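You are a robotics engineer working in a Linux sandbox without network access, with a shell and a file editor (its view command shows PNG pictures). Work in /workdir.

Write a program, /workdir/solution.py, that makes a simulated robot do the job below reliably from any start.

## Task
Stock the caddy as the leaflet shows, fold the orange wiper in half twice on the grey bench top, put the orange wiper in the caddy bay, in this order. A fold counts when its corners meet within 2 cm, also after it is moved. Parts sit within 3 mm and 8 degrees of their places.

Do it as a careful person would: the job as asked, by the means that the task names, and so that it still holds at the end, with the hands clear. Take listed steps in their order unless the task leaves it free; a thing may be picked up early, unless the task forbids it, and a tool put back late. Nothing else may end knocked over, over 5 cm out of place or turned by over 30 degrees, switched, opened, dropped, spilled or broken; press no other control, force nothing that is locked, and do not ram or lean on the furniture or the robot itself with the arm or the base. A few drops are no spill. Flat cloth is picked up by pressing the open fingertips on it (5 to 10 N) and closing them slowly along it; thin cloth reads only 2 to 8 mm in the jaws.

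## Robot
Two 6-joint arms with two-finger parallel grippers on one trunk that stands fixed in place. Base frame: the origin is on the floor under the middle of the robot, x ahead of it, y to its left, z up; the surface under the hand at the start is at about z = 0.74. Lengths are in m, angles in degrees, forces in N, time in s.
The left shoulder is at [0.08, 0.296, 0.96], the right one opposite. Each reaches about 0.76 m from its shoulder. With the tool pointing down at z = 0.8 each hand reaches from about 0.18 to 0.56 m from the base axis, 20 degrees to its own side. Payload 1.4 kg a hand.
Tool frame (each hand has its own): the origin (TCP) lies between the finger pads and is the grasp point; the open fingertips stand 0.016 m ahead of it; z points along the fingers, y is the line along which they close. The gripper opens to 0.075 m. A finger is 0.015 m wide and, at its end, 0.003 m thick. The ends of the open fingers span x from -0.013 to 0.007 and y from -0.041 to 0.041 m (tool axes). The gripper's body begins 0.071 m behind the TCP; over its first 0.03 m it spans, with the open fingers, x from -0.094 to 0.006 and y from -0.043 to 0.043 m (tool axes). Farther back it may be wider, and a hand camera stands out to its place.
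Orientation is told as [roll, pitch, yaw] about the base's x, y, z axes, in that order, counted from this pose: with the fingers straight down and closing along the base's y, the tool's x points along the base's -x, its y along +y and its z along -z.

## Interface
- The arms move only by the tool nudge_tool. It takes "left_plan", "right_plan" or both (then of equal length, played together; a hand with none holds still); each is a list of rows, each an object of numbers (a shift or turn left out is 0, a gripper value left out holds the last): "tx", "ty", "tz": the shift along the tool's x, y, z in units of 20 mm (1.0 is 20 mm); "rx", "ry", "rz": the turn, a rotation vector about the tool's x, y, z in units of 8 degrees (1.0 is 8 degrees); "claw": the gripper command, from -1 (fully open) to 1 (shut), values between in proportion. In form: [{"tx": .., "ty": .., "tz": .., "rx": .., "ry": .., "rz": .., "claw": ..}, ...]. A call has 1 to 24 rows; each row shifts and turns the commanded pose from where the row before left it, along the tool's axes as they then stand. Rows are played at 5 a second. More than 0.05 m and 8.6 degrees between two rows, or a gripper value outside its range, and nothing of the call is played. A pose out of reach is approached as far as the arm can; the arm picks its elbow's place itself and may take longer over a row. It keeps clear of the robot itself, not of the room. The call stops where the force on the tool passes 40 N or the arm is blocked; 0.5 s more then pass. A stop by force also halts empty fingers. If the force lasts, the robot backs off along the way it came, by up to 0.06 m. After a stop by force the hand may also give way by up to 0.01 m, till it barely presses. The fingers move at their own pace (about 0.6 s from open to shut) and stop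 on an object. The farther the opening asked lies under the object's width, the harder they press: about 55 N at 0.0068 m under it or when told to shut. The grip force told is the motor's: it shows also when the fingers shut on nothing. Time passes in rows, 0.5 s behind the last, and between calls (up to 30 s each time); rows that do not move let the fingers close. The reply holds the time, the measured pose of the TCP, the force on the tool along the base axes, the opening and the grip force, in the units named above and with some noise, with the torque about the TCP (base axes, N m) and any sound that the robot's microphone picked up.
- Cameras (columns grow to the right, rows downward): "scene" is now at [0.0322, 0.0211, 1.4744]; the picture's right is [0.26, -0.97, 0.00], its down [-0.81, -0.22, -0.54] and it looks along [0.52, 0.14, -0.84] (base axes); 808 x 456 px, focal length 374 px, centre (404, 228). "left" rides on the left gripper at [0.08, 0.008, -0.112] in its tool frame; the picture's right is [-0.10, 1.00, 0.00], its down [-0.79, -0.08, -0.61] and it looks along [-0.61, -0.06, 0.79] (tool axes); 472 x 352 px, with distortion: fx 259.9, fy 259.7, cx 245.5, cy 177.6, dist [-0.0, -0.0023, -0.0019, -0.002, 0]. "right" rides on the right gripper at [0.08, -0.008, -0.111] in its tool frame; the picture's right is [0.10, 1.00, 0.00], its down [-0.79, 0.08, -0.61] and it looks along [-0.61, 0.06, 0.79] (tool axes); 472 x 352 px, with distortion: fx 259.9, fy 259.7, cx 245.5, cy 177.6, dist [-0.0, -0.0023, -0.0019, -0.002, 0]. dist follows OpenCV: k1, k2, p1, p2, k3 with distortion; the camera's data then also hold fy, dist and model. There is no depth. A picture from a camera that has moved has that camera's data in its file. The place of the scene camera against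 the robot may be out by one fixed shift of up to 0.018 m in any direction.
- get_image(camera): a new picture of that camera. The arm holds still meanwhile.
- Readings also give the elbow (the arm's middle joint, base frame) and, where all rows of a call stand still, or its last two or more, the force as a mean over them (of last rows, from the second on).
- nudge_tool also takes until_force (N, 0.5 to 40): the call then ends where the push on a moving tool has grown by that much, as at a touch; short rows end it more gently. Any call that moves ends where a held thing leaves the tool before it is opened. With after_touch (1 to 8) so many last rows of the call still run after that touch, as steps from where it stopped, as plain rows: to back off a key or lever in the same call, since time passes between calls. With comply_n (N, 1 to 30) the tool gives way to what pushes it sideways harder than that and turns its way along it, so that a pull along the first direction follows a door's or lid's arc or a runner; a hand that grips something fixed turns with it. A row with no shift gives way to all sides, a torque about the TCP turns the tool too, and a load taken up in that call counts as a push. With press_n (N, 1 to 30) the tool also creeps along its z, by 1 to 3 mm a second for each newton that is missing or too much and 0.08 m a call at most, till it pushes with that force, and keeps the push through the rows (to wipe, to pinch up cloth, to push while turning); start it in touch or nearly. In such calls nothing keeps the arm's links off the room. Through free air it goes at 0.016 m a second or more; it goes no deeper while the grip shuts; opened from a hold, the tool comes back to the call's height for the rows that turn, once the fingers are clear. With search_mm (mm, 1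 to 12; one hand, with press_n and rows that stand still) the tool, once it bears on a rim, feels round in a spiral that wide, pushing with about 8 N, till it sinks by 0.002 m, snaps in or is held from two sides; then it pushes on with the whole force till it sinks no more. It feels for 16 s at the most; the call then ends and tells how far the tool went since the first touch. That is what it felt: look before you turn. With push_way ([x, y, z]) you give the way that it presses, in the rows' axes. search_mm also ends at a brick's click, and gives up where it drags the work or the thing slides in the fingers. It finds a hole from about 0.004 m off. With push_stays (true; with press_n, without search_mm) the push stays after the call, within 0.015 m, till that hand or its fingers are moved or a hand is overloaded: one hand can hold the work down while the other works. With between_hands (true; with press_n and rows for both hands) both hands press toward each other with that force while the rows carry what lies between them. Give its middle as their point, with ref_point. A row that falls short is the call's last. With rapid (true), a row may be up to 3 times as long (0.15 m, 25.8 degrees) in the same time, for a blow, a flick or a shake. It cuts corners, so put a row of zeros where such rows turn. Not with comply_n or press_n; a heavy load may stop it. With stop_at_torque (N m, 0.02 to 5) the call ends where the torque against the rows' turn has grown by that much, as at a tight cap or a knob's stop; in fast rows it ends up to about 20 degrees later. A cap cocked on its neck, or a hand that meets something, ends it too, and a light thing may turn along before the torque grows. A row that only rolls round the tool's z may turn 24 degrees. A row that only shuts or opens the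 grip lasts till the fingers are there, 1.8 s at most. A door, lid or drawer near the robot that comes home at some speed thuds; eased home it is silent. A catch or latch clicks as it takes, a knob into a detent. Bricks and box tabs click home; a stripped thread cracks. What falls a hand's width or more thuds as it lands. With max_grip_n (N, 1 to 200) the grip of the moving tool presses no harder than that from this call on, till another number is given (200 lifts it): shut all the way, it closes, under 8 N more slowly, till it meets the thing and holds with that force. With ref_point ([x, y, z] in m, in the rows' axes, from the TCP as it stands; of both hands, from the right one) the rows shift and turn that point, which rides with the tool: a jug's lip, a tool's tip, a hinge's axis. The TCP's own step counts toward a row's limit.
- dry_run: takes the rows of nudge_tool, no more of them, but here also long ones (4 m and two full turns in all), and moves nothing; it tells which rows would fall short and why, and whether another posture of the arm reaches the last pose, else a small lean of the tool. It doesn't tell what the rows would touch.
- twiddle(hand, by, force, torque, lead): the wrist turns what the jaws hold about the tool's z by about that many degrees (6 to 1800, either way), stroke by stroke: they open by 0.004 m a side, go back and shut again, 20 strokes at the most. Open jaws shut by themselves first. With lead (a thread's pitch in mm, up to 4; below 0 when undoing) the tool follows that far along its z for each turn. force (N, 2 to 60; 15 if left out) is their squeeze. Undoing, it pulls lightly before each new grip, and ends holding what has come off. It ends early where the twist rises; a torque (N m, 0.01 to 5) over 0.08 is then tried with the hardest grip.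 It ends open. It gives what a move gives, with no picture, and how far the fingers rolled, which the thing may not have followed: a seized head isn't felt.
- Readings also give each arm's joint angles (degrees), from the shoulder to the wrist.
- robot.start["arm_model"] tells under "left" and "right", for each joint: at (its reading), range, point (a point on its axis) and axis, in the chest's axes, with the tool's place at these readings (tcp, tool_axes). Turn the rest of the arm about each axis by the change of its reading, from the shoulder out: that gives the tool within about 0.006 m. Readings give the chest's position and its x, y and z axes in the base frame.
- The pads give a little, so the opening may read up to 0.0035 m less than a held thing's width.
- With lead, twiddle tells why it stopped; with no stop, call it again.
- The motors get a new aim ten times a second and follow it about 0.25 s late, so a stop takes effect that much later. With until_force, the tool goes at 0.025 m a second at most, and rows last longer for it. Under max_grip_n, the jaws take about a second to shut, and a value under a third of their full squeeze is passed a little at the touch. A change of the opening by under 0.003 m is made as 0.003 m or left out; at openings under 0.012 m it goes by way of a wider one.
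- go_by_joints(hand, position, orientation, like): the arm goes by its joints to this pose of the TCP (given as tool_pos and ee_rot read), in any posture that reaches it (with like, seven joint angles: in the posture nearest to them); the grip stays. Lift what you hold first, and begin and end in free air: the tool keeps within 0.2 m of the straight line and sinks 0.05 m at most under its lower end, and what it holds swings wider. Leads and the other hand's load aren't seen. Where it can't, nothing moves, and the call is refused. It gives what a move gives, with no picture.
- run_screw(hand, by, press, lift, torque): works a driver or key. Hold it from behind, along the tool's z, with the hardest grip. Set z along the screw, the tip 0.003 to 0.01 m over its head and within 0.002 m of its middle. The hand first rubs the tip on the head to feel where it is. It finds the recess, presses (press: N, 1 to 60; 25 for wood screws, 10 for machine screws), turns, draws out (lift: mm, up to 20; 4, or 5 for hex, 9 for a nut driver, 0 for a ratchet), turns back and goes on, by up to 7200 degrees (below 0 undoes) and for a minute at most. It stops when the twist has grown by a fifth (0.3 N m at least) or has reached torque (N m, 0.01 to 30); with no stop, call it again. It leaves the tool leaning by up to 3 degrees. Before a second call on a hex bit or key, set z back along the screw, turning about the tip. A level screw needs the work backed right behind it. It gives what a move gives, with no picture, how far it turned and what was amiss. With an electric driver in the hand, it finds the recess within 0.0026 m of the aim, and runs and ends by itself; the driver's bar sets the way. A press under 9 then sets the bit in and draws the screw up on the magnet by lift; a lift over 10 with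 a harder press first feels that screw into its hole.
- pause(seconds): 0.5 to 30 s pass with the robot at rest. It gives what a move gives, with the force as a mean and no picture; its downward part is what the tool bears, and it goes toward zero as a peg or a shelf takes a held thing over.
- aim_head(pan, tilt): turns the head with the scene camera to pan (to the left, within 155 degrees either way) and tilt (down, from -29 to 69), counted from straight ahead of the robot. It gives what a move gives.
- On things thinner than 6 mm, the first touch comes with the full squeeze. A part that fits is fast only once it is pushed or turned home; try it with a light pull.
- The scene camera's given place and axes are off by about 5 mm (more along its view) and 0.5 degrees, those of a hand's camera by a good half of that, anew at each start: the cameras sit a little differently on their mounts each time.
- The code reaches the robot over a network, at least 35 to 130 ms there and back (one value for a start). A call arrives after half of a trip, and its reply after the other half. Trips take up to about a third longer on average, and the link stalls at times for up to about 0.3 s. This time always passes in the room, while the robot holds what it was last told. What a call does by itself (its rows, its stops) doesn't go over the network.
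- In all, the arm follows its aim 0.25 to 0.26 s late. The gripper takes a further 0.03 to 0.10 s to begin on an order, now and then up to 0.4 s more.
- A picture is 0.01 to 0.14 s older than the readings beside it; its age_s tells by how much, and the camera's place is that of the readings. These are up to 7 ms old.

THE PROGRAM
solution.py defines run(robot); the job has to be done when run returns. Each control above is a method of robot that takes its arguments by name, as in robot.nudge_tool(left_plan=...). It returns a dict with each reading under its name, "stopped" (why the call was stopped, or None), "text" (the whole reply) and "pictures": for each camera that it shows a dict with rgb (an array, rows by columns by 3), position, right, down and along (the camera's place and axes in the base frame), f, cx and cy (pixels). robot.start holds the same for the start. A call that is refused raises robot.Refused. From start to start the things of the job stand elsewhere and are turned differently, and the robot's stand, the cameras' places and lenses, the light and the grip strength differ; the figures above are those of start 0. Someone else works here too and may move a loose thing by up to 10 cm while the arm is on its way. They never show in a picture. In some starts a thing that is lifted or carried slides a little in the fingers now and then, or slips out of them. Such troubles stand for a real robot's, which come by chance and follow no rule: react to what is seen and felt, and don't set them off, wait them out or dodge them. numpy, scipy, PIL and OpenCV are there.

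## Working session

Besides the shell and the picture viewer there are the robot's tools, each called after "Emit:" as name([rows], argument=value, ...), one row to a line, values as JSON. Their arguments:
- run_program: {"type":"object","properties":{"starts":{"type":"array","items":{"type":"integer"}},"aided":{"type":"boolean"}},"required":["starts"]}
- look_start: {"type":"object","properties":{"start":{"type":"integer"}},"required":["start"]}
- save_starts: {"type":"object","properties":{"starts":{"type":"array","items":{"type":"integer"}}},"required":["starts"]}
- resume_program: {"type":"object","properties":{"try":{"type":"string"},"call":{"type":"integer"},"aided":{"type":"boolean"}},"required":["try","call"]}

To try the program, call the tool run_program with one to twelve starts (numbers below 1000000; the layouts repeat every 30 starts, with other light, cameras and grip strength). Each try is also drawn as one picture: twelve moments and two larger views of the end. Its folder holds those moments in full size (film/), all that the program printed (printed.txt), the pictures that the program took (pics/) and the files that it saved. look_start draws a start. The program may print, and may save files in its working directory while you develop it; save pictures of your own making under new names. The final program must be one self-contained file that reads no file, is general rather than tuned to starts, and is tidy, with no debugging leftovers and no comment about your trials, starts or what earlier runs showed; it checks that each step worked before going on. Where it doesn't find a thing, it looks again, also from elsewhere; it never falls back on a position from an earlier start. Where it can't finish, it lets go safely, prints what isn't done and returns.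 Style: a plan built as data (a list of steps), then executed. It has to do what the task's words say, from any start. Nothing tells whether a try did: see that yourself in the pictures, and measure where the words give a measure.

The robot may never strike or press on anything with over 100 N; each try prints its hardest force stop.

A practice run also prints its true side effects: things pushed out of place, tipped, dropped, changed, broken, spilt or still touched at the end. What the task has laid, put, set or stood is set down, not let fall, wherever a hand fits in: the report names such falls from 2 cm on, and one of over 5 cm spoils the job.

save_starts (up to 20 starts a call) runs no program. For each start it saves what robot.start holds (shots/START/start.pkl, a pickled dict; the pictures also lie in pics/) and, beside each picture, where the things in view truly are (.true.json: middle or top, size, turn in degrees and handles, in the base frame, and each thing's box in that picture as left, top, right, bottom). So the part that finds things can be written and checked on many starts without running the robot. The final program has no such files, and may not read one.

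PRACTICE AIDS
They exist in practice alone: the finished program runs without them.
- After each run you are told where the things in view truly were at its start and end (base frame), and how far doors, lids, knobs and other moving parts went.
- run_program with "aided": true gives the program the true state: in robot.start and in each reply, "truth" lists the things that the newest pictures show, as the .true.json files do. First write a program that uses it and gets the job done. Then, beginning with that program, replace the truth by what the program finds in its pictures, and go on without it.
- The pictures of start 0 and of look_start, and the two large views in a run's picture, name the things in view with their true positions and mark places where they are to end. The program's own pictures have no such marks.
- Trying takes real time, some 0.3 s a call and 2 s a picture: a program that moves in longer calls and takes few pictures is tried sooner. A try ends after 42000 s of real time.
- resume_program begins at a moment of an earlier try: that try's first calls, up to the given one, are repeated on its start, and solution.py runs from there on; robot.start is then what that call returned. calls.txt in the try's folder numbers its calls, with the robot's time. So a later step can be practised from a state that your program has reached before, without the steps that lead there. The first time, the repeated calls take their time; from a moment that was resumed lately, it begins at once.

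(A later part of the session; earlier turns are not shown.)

View /workdir/view/v.png

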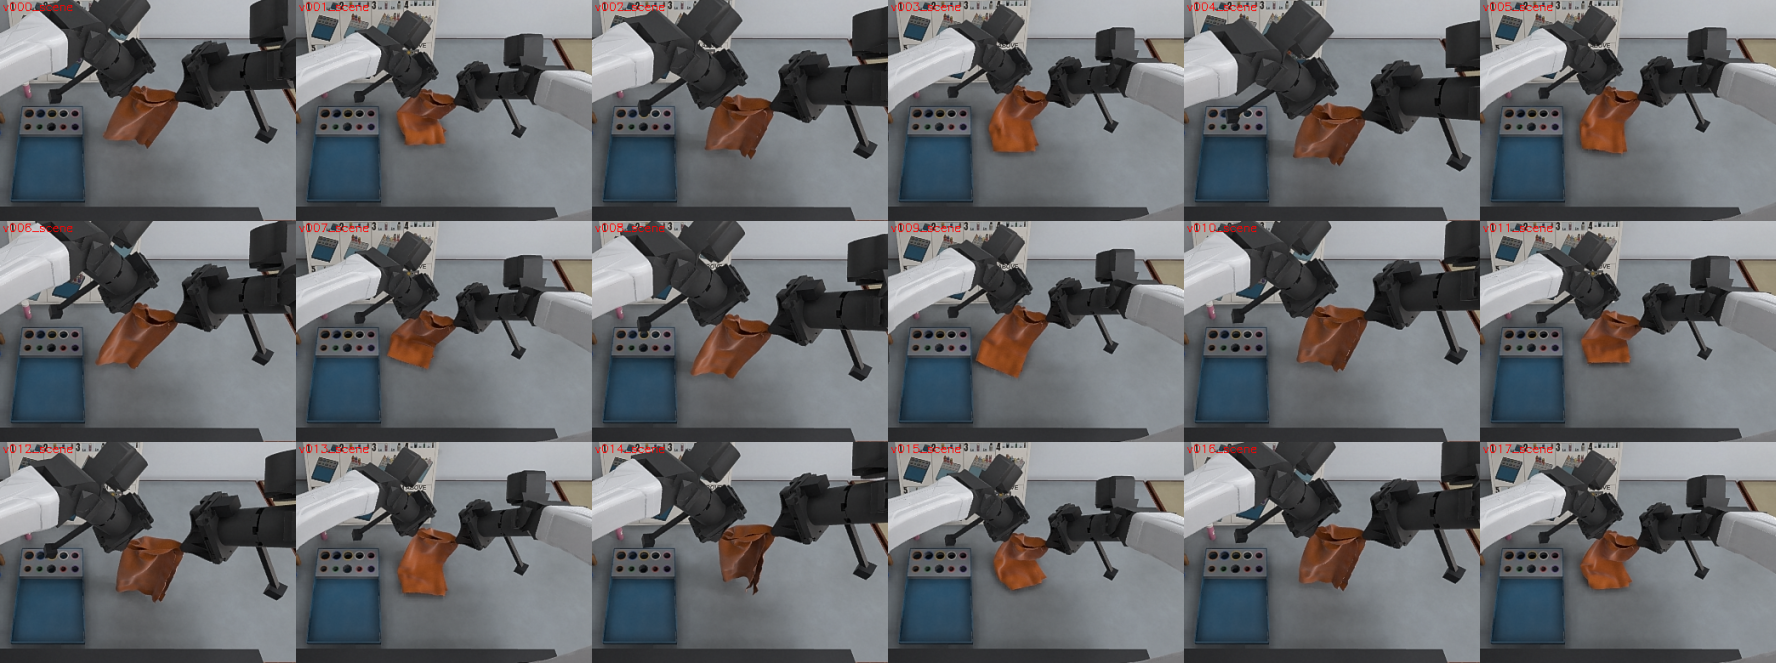

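```bash
cd /workdir/dev; cat > sc.py <<'E'
from lib import *
import sys,glob
# sc.py RUN n1,n2 cols scale : scene crops round the wiper with true corners
ims=[]; S=float(sys.argv[4]); cols=int(sys.argv[3])
for item in sys.argv[2].split(','):
    run,n=item.split(':') if ':' in item else (sys.argv[1],item)
    v=load_view(glob.glob(f'../runs/{run}*/v{int(n):03d}_*.pkl')[0]); w=v.truth['orange wiper']
    c=v.project(np.array(w['own_corners'])); m=v.project(np.array([w['centre']]))[0].astype(int); R=int(sys.argv[5]) if len(sys.argv)>5 else 70
    im=cv2.getRectSubPix(v.rgb.astype(np.float32),(2*R,2*R),tuple(map(float,m))); im=cv2.resize(im,None,fx=S,fy=S,interpolation=cv2.INTER_CUBIC); im=np.clip(im*1.25,0,255).astype(np.uint8)[...,::-1].copy()
    for k,p in enumerate((c-m+R)*S): cv2.circle(im,tuple(int(x) for x in p),2,[(255,0,0),(0,255,0),(255,255,0),(255,0,255)][k],-1)
    cv2.putText(im,item,(2,14),0,0.5,(0,255,0)); ims.append(im)
while len(ims)%cols: ims.append(ims[0]*0)
cv2.imwrite('../view/v.png',np.vstack([np.hstack(ims[i:i+cols]) for i in range(0,len(ims),cols)]))
E
python3 sc.py 082 2,4,8,12,3,5,9,13 4 3
```

```text
(no output)
```

View /workdir/view/v.png

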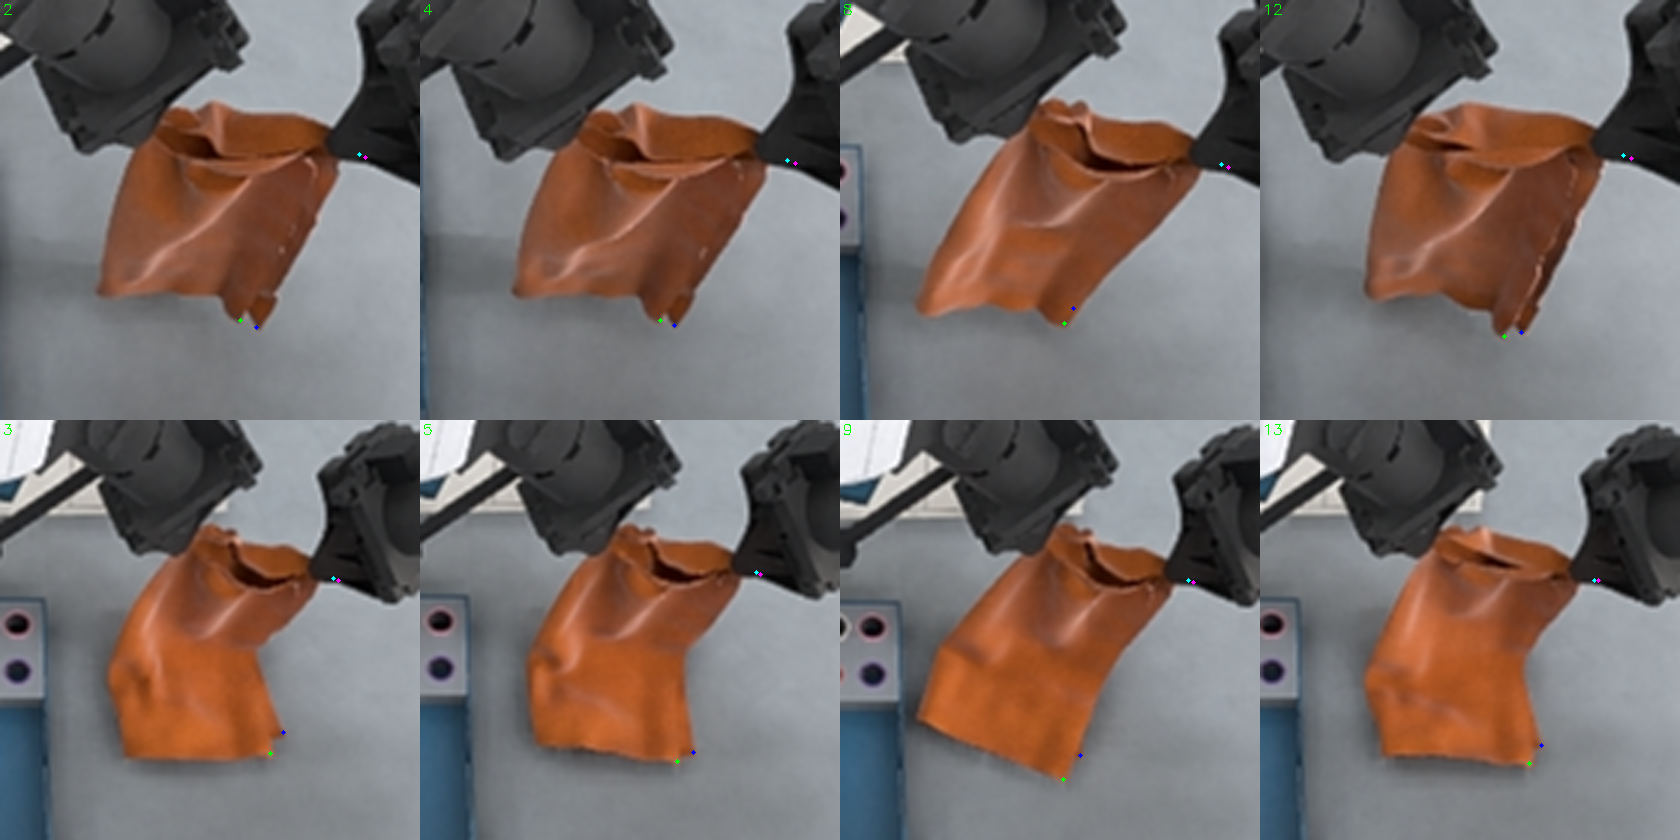

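```bash
cd /workdir/dev; cat > c35.py <<'E'
def rel(rig,goal,tag):
    f=goal.inward; l=np.cross(UP,f); M=np.array([f,l,UP])
    c=mine(_D.truth['orange wiper']['own_corners']); g=goal.corners['right']
    dbg('#',tag,'c0',np.round(1e3*M@(c[0]-g)),'c1-c0',np.round(1e3*M@(c[1]-c[0])),'sides',np.round(1e3*np.linalg.norm(c[[0,1]]-c[[3,2]],axis=1)))
V=[(0.11,.285),(0.07,.26),(0.03,.238),(-0.01,.215),(-0.05,.19),(-0.085,.17)]
MORE=[[(-0.12,.14),(-0.15,.115)],[(-0.175,.085),(-0.20,.055)]]
def run(robot):
    rig,caddy=dev_setup(robot,park=False); room=dev_room(caddy)
    goal=folding_end(room,False); l=np.cross(UP,goal.inward)
    axes0={hand:hold.axes for hand,hold in choose_holds(room,goal.pinches(0.006)).items()}
    for k,wide,yr,yl in [(1,0.008,0,0),(0,0.008,0,0),(0,0.008,35,0),(1,0.008,35,0),(0,0.008,-25,-20),(0,0.022,0,0),(1,0.022,35,-20)]:
        axes={h:turn_about_z({'left':yl,'right':yr}[h])[:3,:3]@a for h,a in axes0.items()}
        tracks={hand:track-SIDE[hand]*k*CREASE_FIRST[:,None]*UP+SIDE[hand]*wide/2*l for hand,track in goal.track(V).items()}
        lead_wiper(rig,room,{h:line(tips(rig)[h],t[0],4) for h,t in tracks.items()},axes,rest=8); rig.look('scene'); rel(rig,goal,f'hang {k} {wide} {yr} {yl}')
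        lead_wiper(rig,room,{hand:track[1:] for hand,track in tracks.items()},axes); rig.look('scene'); rel(rig,goal,'  laid')
        for more in MORE:
            lead_wiper(rig,room,{h:np.array(t)+SIDE[h]*wide/2*l for h,t in goal.track(more).items()},axes); rig.look('scene'); rel(rig,goal,'  pulled')
E
python3 build.py c35.py 25
```

```text
(no output)
```

Emit:
resume_program(try="081_start25", call=200, aided=true)

```text
start 25: the program ran to its end; ended at 446 s after 58 calls; force stops 0; side effects: press wiper is still touched; picture: runs/083_start25/film.png
truly, at the start (base frame, m): oil bottle middle [0.507, 0.265, 0.784], turned -85.0 degrees; spirit bottle middle [0.41, 0.229, 0.778], turned -69.0 degrees; grease pot middle [0.462, 0.385, 0.764], turned 4.0 degrees; polish bottle middle [0.58, 0.252, 0.774], turned -128.0 degrees; swab tube middle [0.555, 0.142, 0.78], turned 46.0 degrees; brass brush middle [0.453, 0.217, 0.781], turned -90.0 degrees; go gauge middle [0.301, 0.254, 0.773], turned -85.0 degrees; loupe middle [0.197, 0.29, 0.761], turned 62.0 degrees; no-go gauge middle [0.254, 0.328, 0.773], turned -67.0 degrees; bristle brush middle [0.225, 0.215, 0.781], turned -93.0 degrees; orange wiper middle [0.373, -0.197, 0.763], its own corners [[0.375, -0.222, 0.741], [0.304, -0.263, 0.741], [0.411, -0.177, 0.748], [0.425, -0.092, 0.741]], 23% lying open; grey bench top top [0.498, -0.16, 0.74], turned -90.0 degrees; caddy bay top [0.298, 0.055, 0.744], turned -90.0 degrees; care caddy middle [0.348, 0.055, 0.752], turned -90.0 degrees; leaflet middle [0.707, -0.02, 0.873], turned -88.0 degrees
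truly, at the end (base frame, m): oil bottle middle [0.507, 0.265, 0.784], turned -85.0 degrees; spirit bottle middle [0.41, 0.229, 0.778], turned -69.0 degrees; grease pot middle [0.462, 0.385, 0.764], turned 4.0 degrees; brass brush middle [0.453, 0.217, 0.781], turned -90.0 degrees; go gauge middle [0.301, 0.254, 0.773], turned -85.0 degrees; loupe middle [0.197, 0.29, 0.761], turned 62.0 degrees; no-go gauge middle [0.254, 0.328, 0.773], turned -67.0 degrees; bristle brush middle [0.225, 0.215, 0.781], turned -93.0 degrees; orange wiper middle [0.469, -0.197, 0.762], its own corners [[0.329, -0.252, 0.744], [0.318, -0.218, 0.745], [0.543, -0.285, 0.81], [0.544, -0.286, 0.813]], 41% lying open; grey bench top top [0.498, -0.16, 0.74], turned -90.0 degrees; caddy bay top [0.298, 0.055, 0.744], turned -90.0 degrees; leaflet middle [0.707, -0.02, 0.873], turned -88.0 degrees; care caddy middle [0.348, 0.055, 0.752], turned -90.0 degrees
```

```bash
cd /workdir/dev; R=$(ls ../runs | tail -1); echo $R; X='seen\|track\|tips\|end \[\|fold1' C=220 ./L.sh $R 6 0.85 0; python3 sc.py $R 0,4,8,12,16,20,24,3,7,11,15,19,23,27 7 1.6 80
```

```text
083_start25
[c0 t355.3] chosen 5.9 [(-73, 40, ([ 0.3502, -0.1089])), (46, 45, ([ 0.3272, -0.2394]))]
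[c2 t359.8] # hang 1 0.008 0 0 c0 [-77.   6.  29.] c1-c0 [ 8. 11.  1.] sides [275. 273.]
[c4 t363.4] #   laid c0 [-1. 12.  4.] c1-c0 [-10.  15.  -2.] sides [200. 208.]
[c6 t365.1] #   pulled c0 [15. 15.  3.] c1-c0 [-8. 17. -3.] sides [199. 209.]
[c8 t366.8] #   pulled c0 [26. 19.  3.] c1-c0 [-5. 18. -4.] sides [209. 217.]
[c10 t372.8] # hang 0 0.008 0 0 c0 [-82.  29.  21.] c1-c0 [ 6. 10.  1.] sides [275. 273.]
[c12 t376.2] #   laid c0 [-15.  55.   1.] c1-c0 [-5.  4. -2.] sides [221. 226.]
[c14 t378.1] #   pulled c0 [-5. 52.  1.] c1-c0 [-2.  6.  0.] sides [221. 224.]
[c16 t379.8] #   pulled c0 [14. 48.  1.] c1-c0 [-1.  6.  0.] sides [221. 225.]
[c18 t385.8] # hang 0 0.008 35 0 c0 [-85.  31.  25.] c1-c0 [-2. 23. -3.] sides [270. 276.]
[c20 t389.0] #   laid c0 [-11.  31.   2.] c1-c0 [-17.  16.   5.] sides [219. 226.]
[c22 t390.9] #   pulled c0 [13. 28.  3.] c1-c0 [-17.  19.  -1.] sides [214. 229.]
[c24 t392.7] #   pulled c0 [14. 30.  3.] c1-c0 [-13.  19.  -1.] sides [233. 247.]
[c27 t399.4] # hang 1 0.008 35 0 c0 [-105.    2.   42.] c1-c0 [17. 10. -9.] sides [267. 274.]
[c29 t403.0] #   laid c0 [  2. -11.   2.] c1-c0 [-19.  22.   8.] sides [211. 214.]
[c31 t404.7] #   pulled c0 [ 22. -11.   3.] c1-c0 [-22.  21.  -1.] sides [201. 218.]
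[c33 t406.5] #   pulled c0 [25. -5.  3.] c1-c0 [-19.  25.  -1.] sides [217. 235.]
[c36 t413.4] # hang 0 0.008 -25 -20 c0 [-74.  25.  21.] c1-c0 [-3. 12. -5.] sides [277. 281.]
[c38 t416.7] #   laid c0 [-19.  29.   2.] c1-c0 [-13.  16.  -1.] sides [213. 223.]
[c40 t418.5] #   pulled c0 [ 1. 26.  2.] c1-c0 [-9. 16. -1.] sides [208. 218.]
[c42 t420.2] #   pulled c0 [14. 22.  2.] c1-c0 [-6. 14. -2.] sides [214. 223.]
[c44 t426.3] # hang 0 0.022 0 0 c0 [-77.  21.  18.] c1-c0 [-4. 10. -4.] sides [278. 281.]
[c46 t429.7] #   laid c0 [-23.  39.   2.] c1-c0 [-9. 14. -3.] sides [225. 234.]
[c48 t431.6] #   pulled c0 [-5. 37.  2.] c1-c0 [-5. 13. -2.] sides [220. 227.]
[c50 t433.3] #   pulled c0 [ 8. 33.  2.] c1-c0 [-3. 14. -3.] sides [227. 232.]
[c52 t439.3] # hang 1 0.022 35 -20 c0 [-113.   -6.   37.] c1-c0 [ 15.  19. -11.] sides [274. 279.]
[c54 t442.8] #   laid c0 [  4. -11.   2.] c1-c0 [-29.  29.  -1.] sides [218. 231.]
[c56 t444.4] #   pulled c0 [  5. -12.   2.] c1-c0 [-24.  30.   1.] sides [221. 238.]
[c58 t446.3] #   pulled c0 [15. -7.  2.] c1-c0 [-17.  32.   1.] sides [228. 244.]
```

View /workdir/view/v.png

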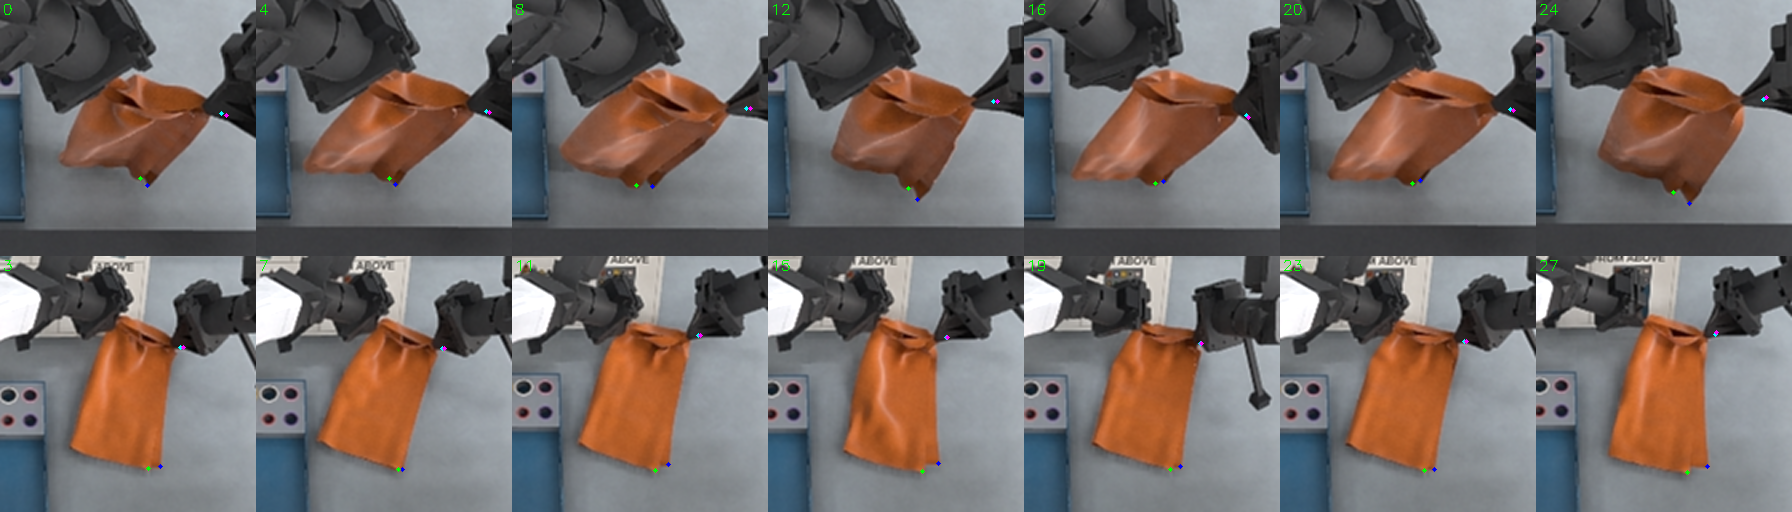

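```bash
cd /workdir/dev; python3 - <<'E'
p='src/66_folding.py'; s=open(p).read()
a=s.index("DRAWING = "); b=s.index("LANDING = ")
s=s[:a]+'''DRAWING = (0.11, 0.285), (0.07, 0.26), (0.03, 0.238), (-0.01, 0.215), (-0.05, 0.19), (-0.085, 0.17), (-0.12, 0.14), (-0.15, 0.115), (-0.175, 0.085)
TURNING = (-0.155, 0.108), (-0.13, 0.118), (-0.105, 0.105), (-0.075, 0.08), (-0.045, 0.05)
'''+s[b:]
a=s.index("# How much lower"); b=s.index("\n\n@dataclass")
s=s[:a]+s[b:]
s=s.replace("tracks = {hand: track - SIDE[hand] * CREASE_FIRST[:, None] * UP for hand, track in goal.track(DRAWING).items()}","tracks = goal.track(DRAWING)")
s=s.replace("onto the bench, crease first, and again","onto the bench, and again")
s=s.replace("across = FOLDED_WIDTH * level(heading - 90)","across = HALF_SIDE * level(heading - 90)")
open(p,'w').write(s)
E
cat S.sh sv.py c28.py; ls ../runs | grep 063; python3 sv.py 2>/dev/null | head -0
```

```text
#!/bin/bash
# S.sh N pattern [cols] [scale]: short logs of the last N runs, and one montage of their survey pictures
cd /workdir/dev; RS=$(ls ../runs | tail -$1)
for R in $RS; do echo "== $R"; grep "$2\|Error\|TROUBLE\|Trouble" ../runs/$R/log.txt | sed 's/np.float64//g; s/array//g; s/\[\([0-9]*\)s c\([0-9]*\) t[0-9.]*\]/\2/' | cut -c1-${C:-170}; done
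python3 sv.py ${3:-9} ${4:-0.55} $RS
import sys,glob,pickle,re,numpy as np,cv2
cols=int(sys.argv[1]); S=float(sys.argv[2]); rows=[]
for R in sys.argv[3:]:
    calls={int(m.group(1)):m.group(2) for m in re.finditer(r' c(\d+) t[\d.]+\] # (\w+)',open(f'../runs/{R}/log.txt').read())}
    ims=[]
    for f in sorted(glob.glob(f'../runs/{R}/v*_scene.pkl')):
        d=pickle.load(open(f,'rb'))
        if d['calls'] in calls:
            im=cv2.resize(d['view']['rgb'][130:440,370:690,::-1],None,fx=S,fy=S,interpolation=cv2.INTER_AREA); cv2.putText(im,R[9:]+' '+calls[d['calls']],(2,12),0,0.4,(0,0,255)); ims.append(im)
    ims=ims[-cols:]
    if ims: rows.append(np.hstack(ims+[ims[0]*0]*(cols-len(ims))))
cv2.imwrite('../view/v.png',np.vstack(rows))
def run(robot):
    rig,caddy=dev_setup(robot); room=dev_room(caddy)
    rng=np.random.default_rng(0); 
    for n in range(7):
        o=survey(rig,f'cycle{n}')
        if o.area>0.075 and o.misfit(WIPER_SIDE,WIPER_SIDE)<0.01: break
        try: (shake_out if o.area>0.028 else draw_out)(rig,room,o,lambda: rng.uniform(0,0.3*n))
        except Trouble as e: dbg('TROUBLE',e); let_go(rig,room)
    else: return
    fold_first(rig,room,o); park(rig,room); o=survey(rig,'strip'); o.misfit(WIPER_SIDE,HALF_SIDE)
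    fold_second(rig,room,o); o=survey(rig,'square'); o.misfit(HALF_SIDE,HALF_SIDE)
063_start10
063_start22
063_start25
063_start5
```

```bash
cd /workdir/dev; wc -l src/*.py; ls runs | tail -5; cat build.py
```

```text
  107 src/00_head.py
  300 src/10_arm.py
  115 src/20_view.py
  131 src/25_things.py
  280 src/30_deck.py
  201 src/35_parts.py
  167 src/40_room.py
  133 src/60_wiper.py
  225 src/62_handling.py
  120 src/64_spreading.py
  180 src/66_folding.py
 1959 total
#!/usr/bin/env python3
"""build.py [exp.py|dev|final] [start to use when resuming] : solution.py from src/ (+ dbg + experiment); also lib.py for offline use"""
import sys,glob,os,re,pickle
import numpy as np
os.chdir(os.path.dirname(os.path.abspath(__file__)))
src=''.join(open(f).read() for f in sorted(glob.glob('src/*.py')))
cal=pickle.load(open('calcache.pkl','rb')) if os.path.exists('calcache.pkl') else {}
L=lambda a:np.round(a,6).tolist()
for f in sorted(glob.glob('../runs/*/s*_cal.pkl')):
    c=pickle.load(open(f,'rb'))
    if c.get('sig') and len(c['arms']['left'][0])==12: cal[c['sig']]=dict(start=int(f.split('/')[2].split('start')[1]),caddy=L(c['caddy']),scene=L(c['scene']),arms={h:(L(a),L(b)) for h,(a,b) in c['arms'].items()})
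pickle.dump(cal,open('calcache.pkl','wb'))
use=[s for s,c in cal.items() if len(sys.argv)>2 and c['start']==int(sys.argv[2])]
d=open('dbg.py').read()+f'\n_CAL={cal!r}\n_USE={use[0] if use else None}\n'
open('lib.py','w').write(src+'\n'+d+'\n_D.on=False\n')
if len(sys.argv)>1:
    if sys.argv[1]=='final':
        out=''.join(l for l in src.splitlines(True) if not l.rstrip().endswith('#dbg')).rstrip()+'\n'
    else:
        out=src+'\n'+d+'\n'+(open(sys.argv[1]).read() if sys.argv[1]!='dev' else '')+'\n_run=run\ndef run(robot):\n    try: _run(Rec(robot))\n    except Exception:\n        import traceback; dbg(traceback.format_exc()[-900:])\n'
    compile(out,'solution.py','exec'); open('../solution.py','w').write(out)ls: cannot access 'runs': No such file or directory
```

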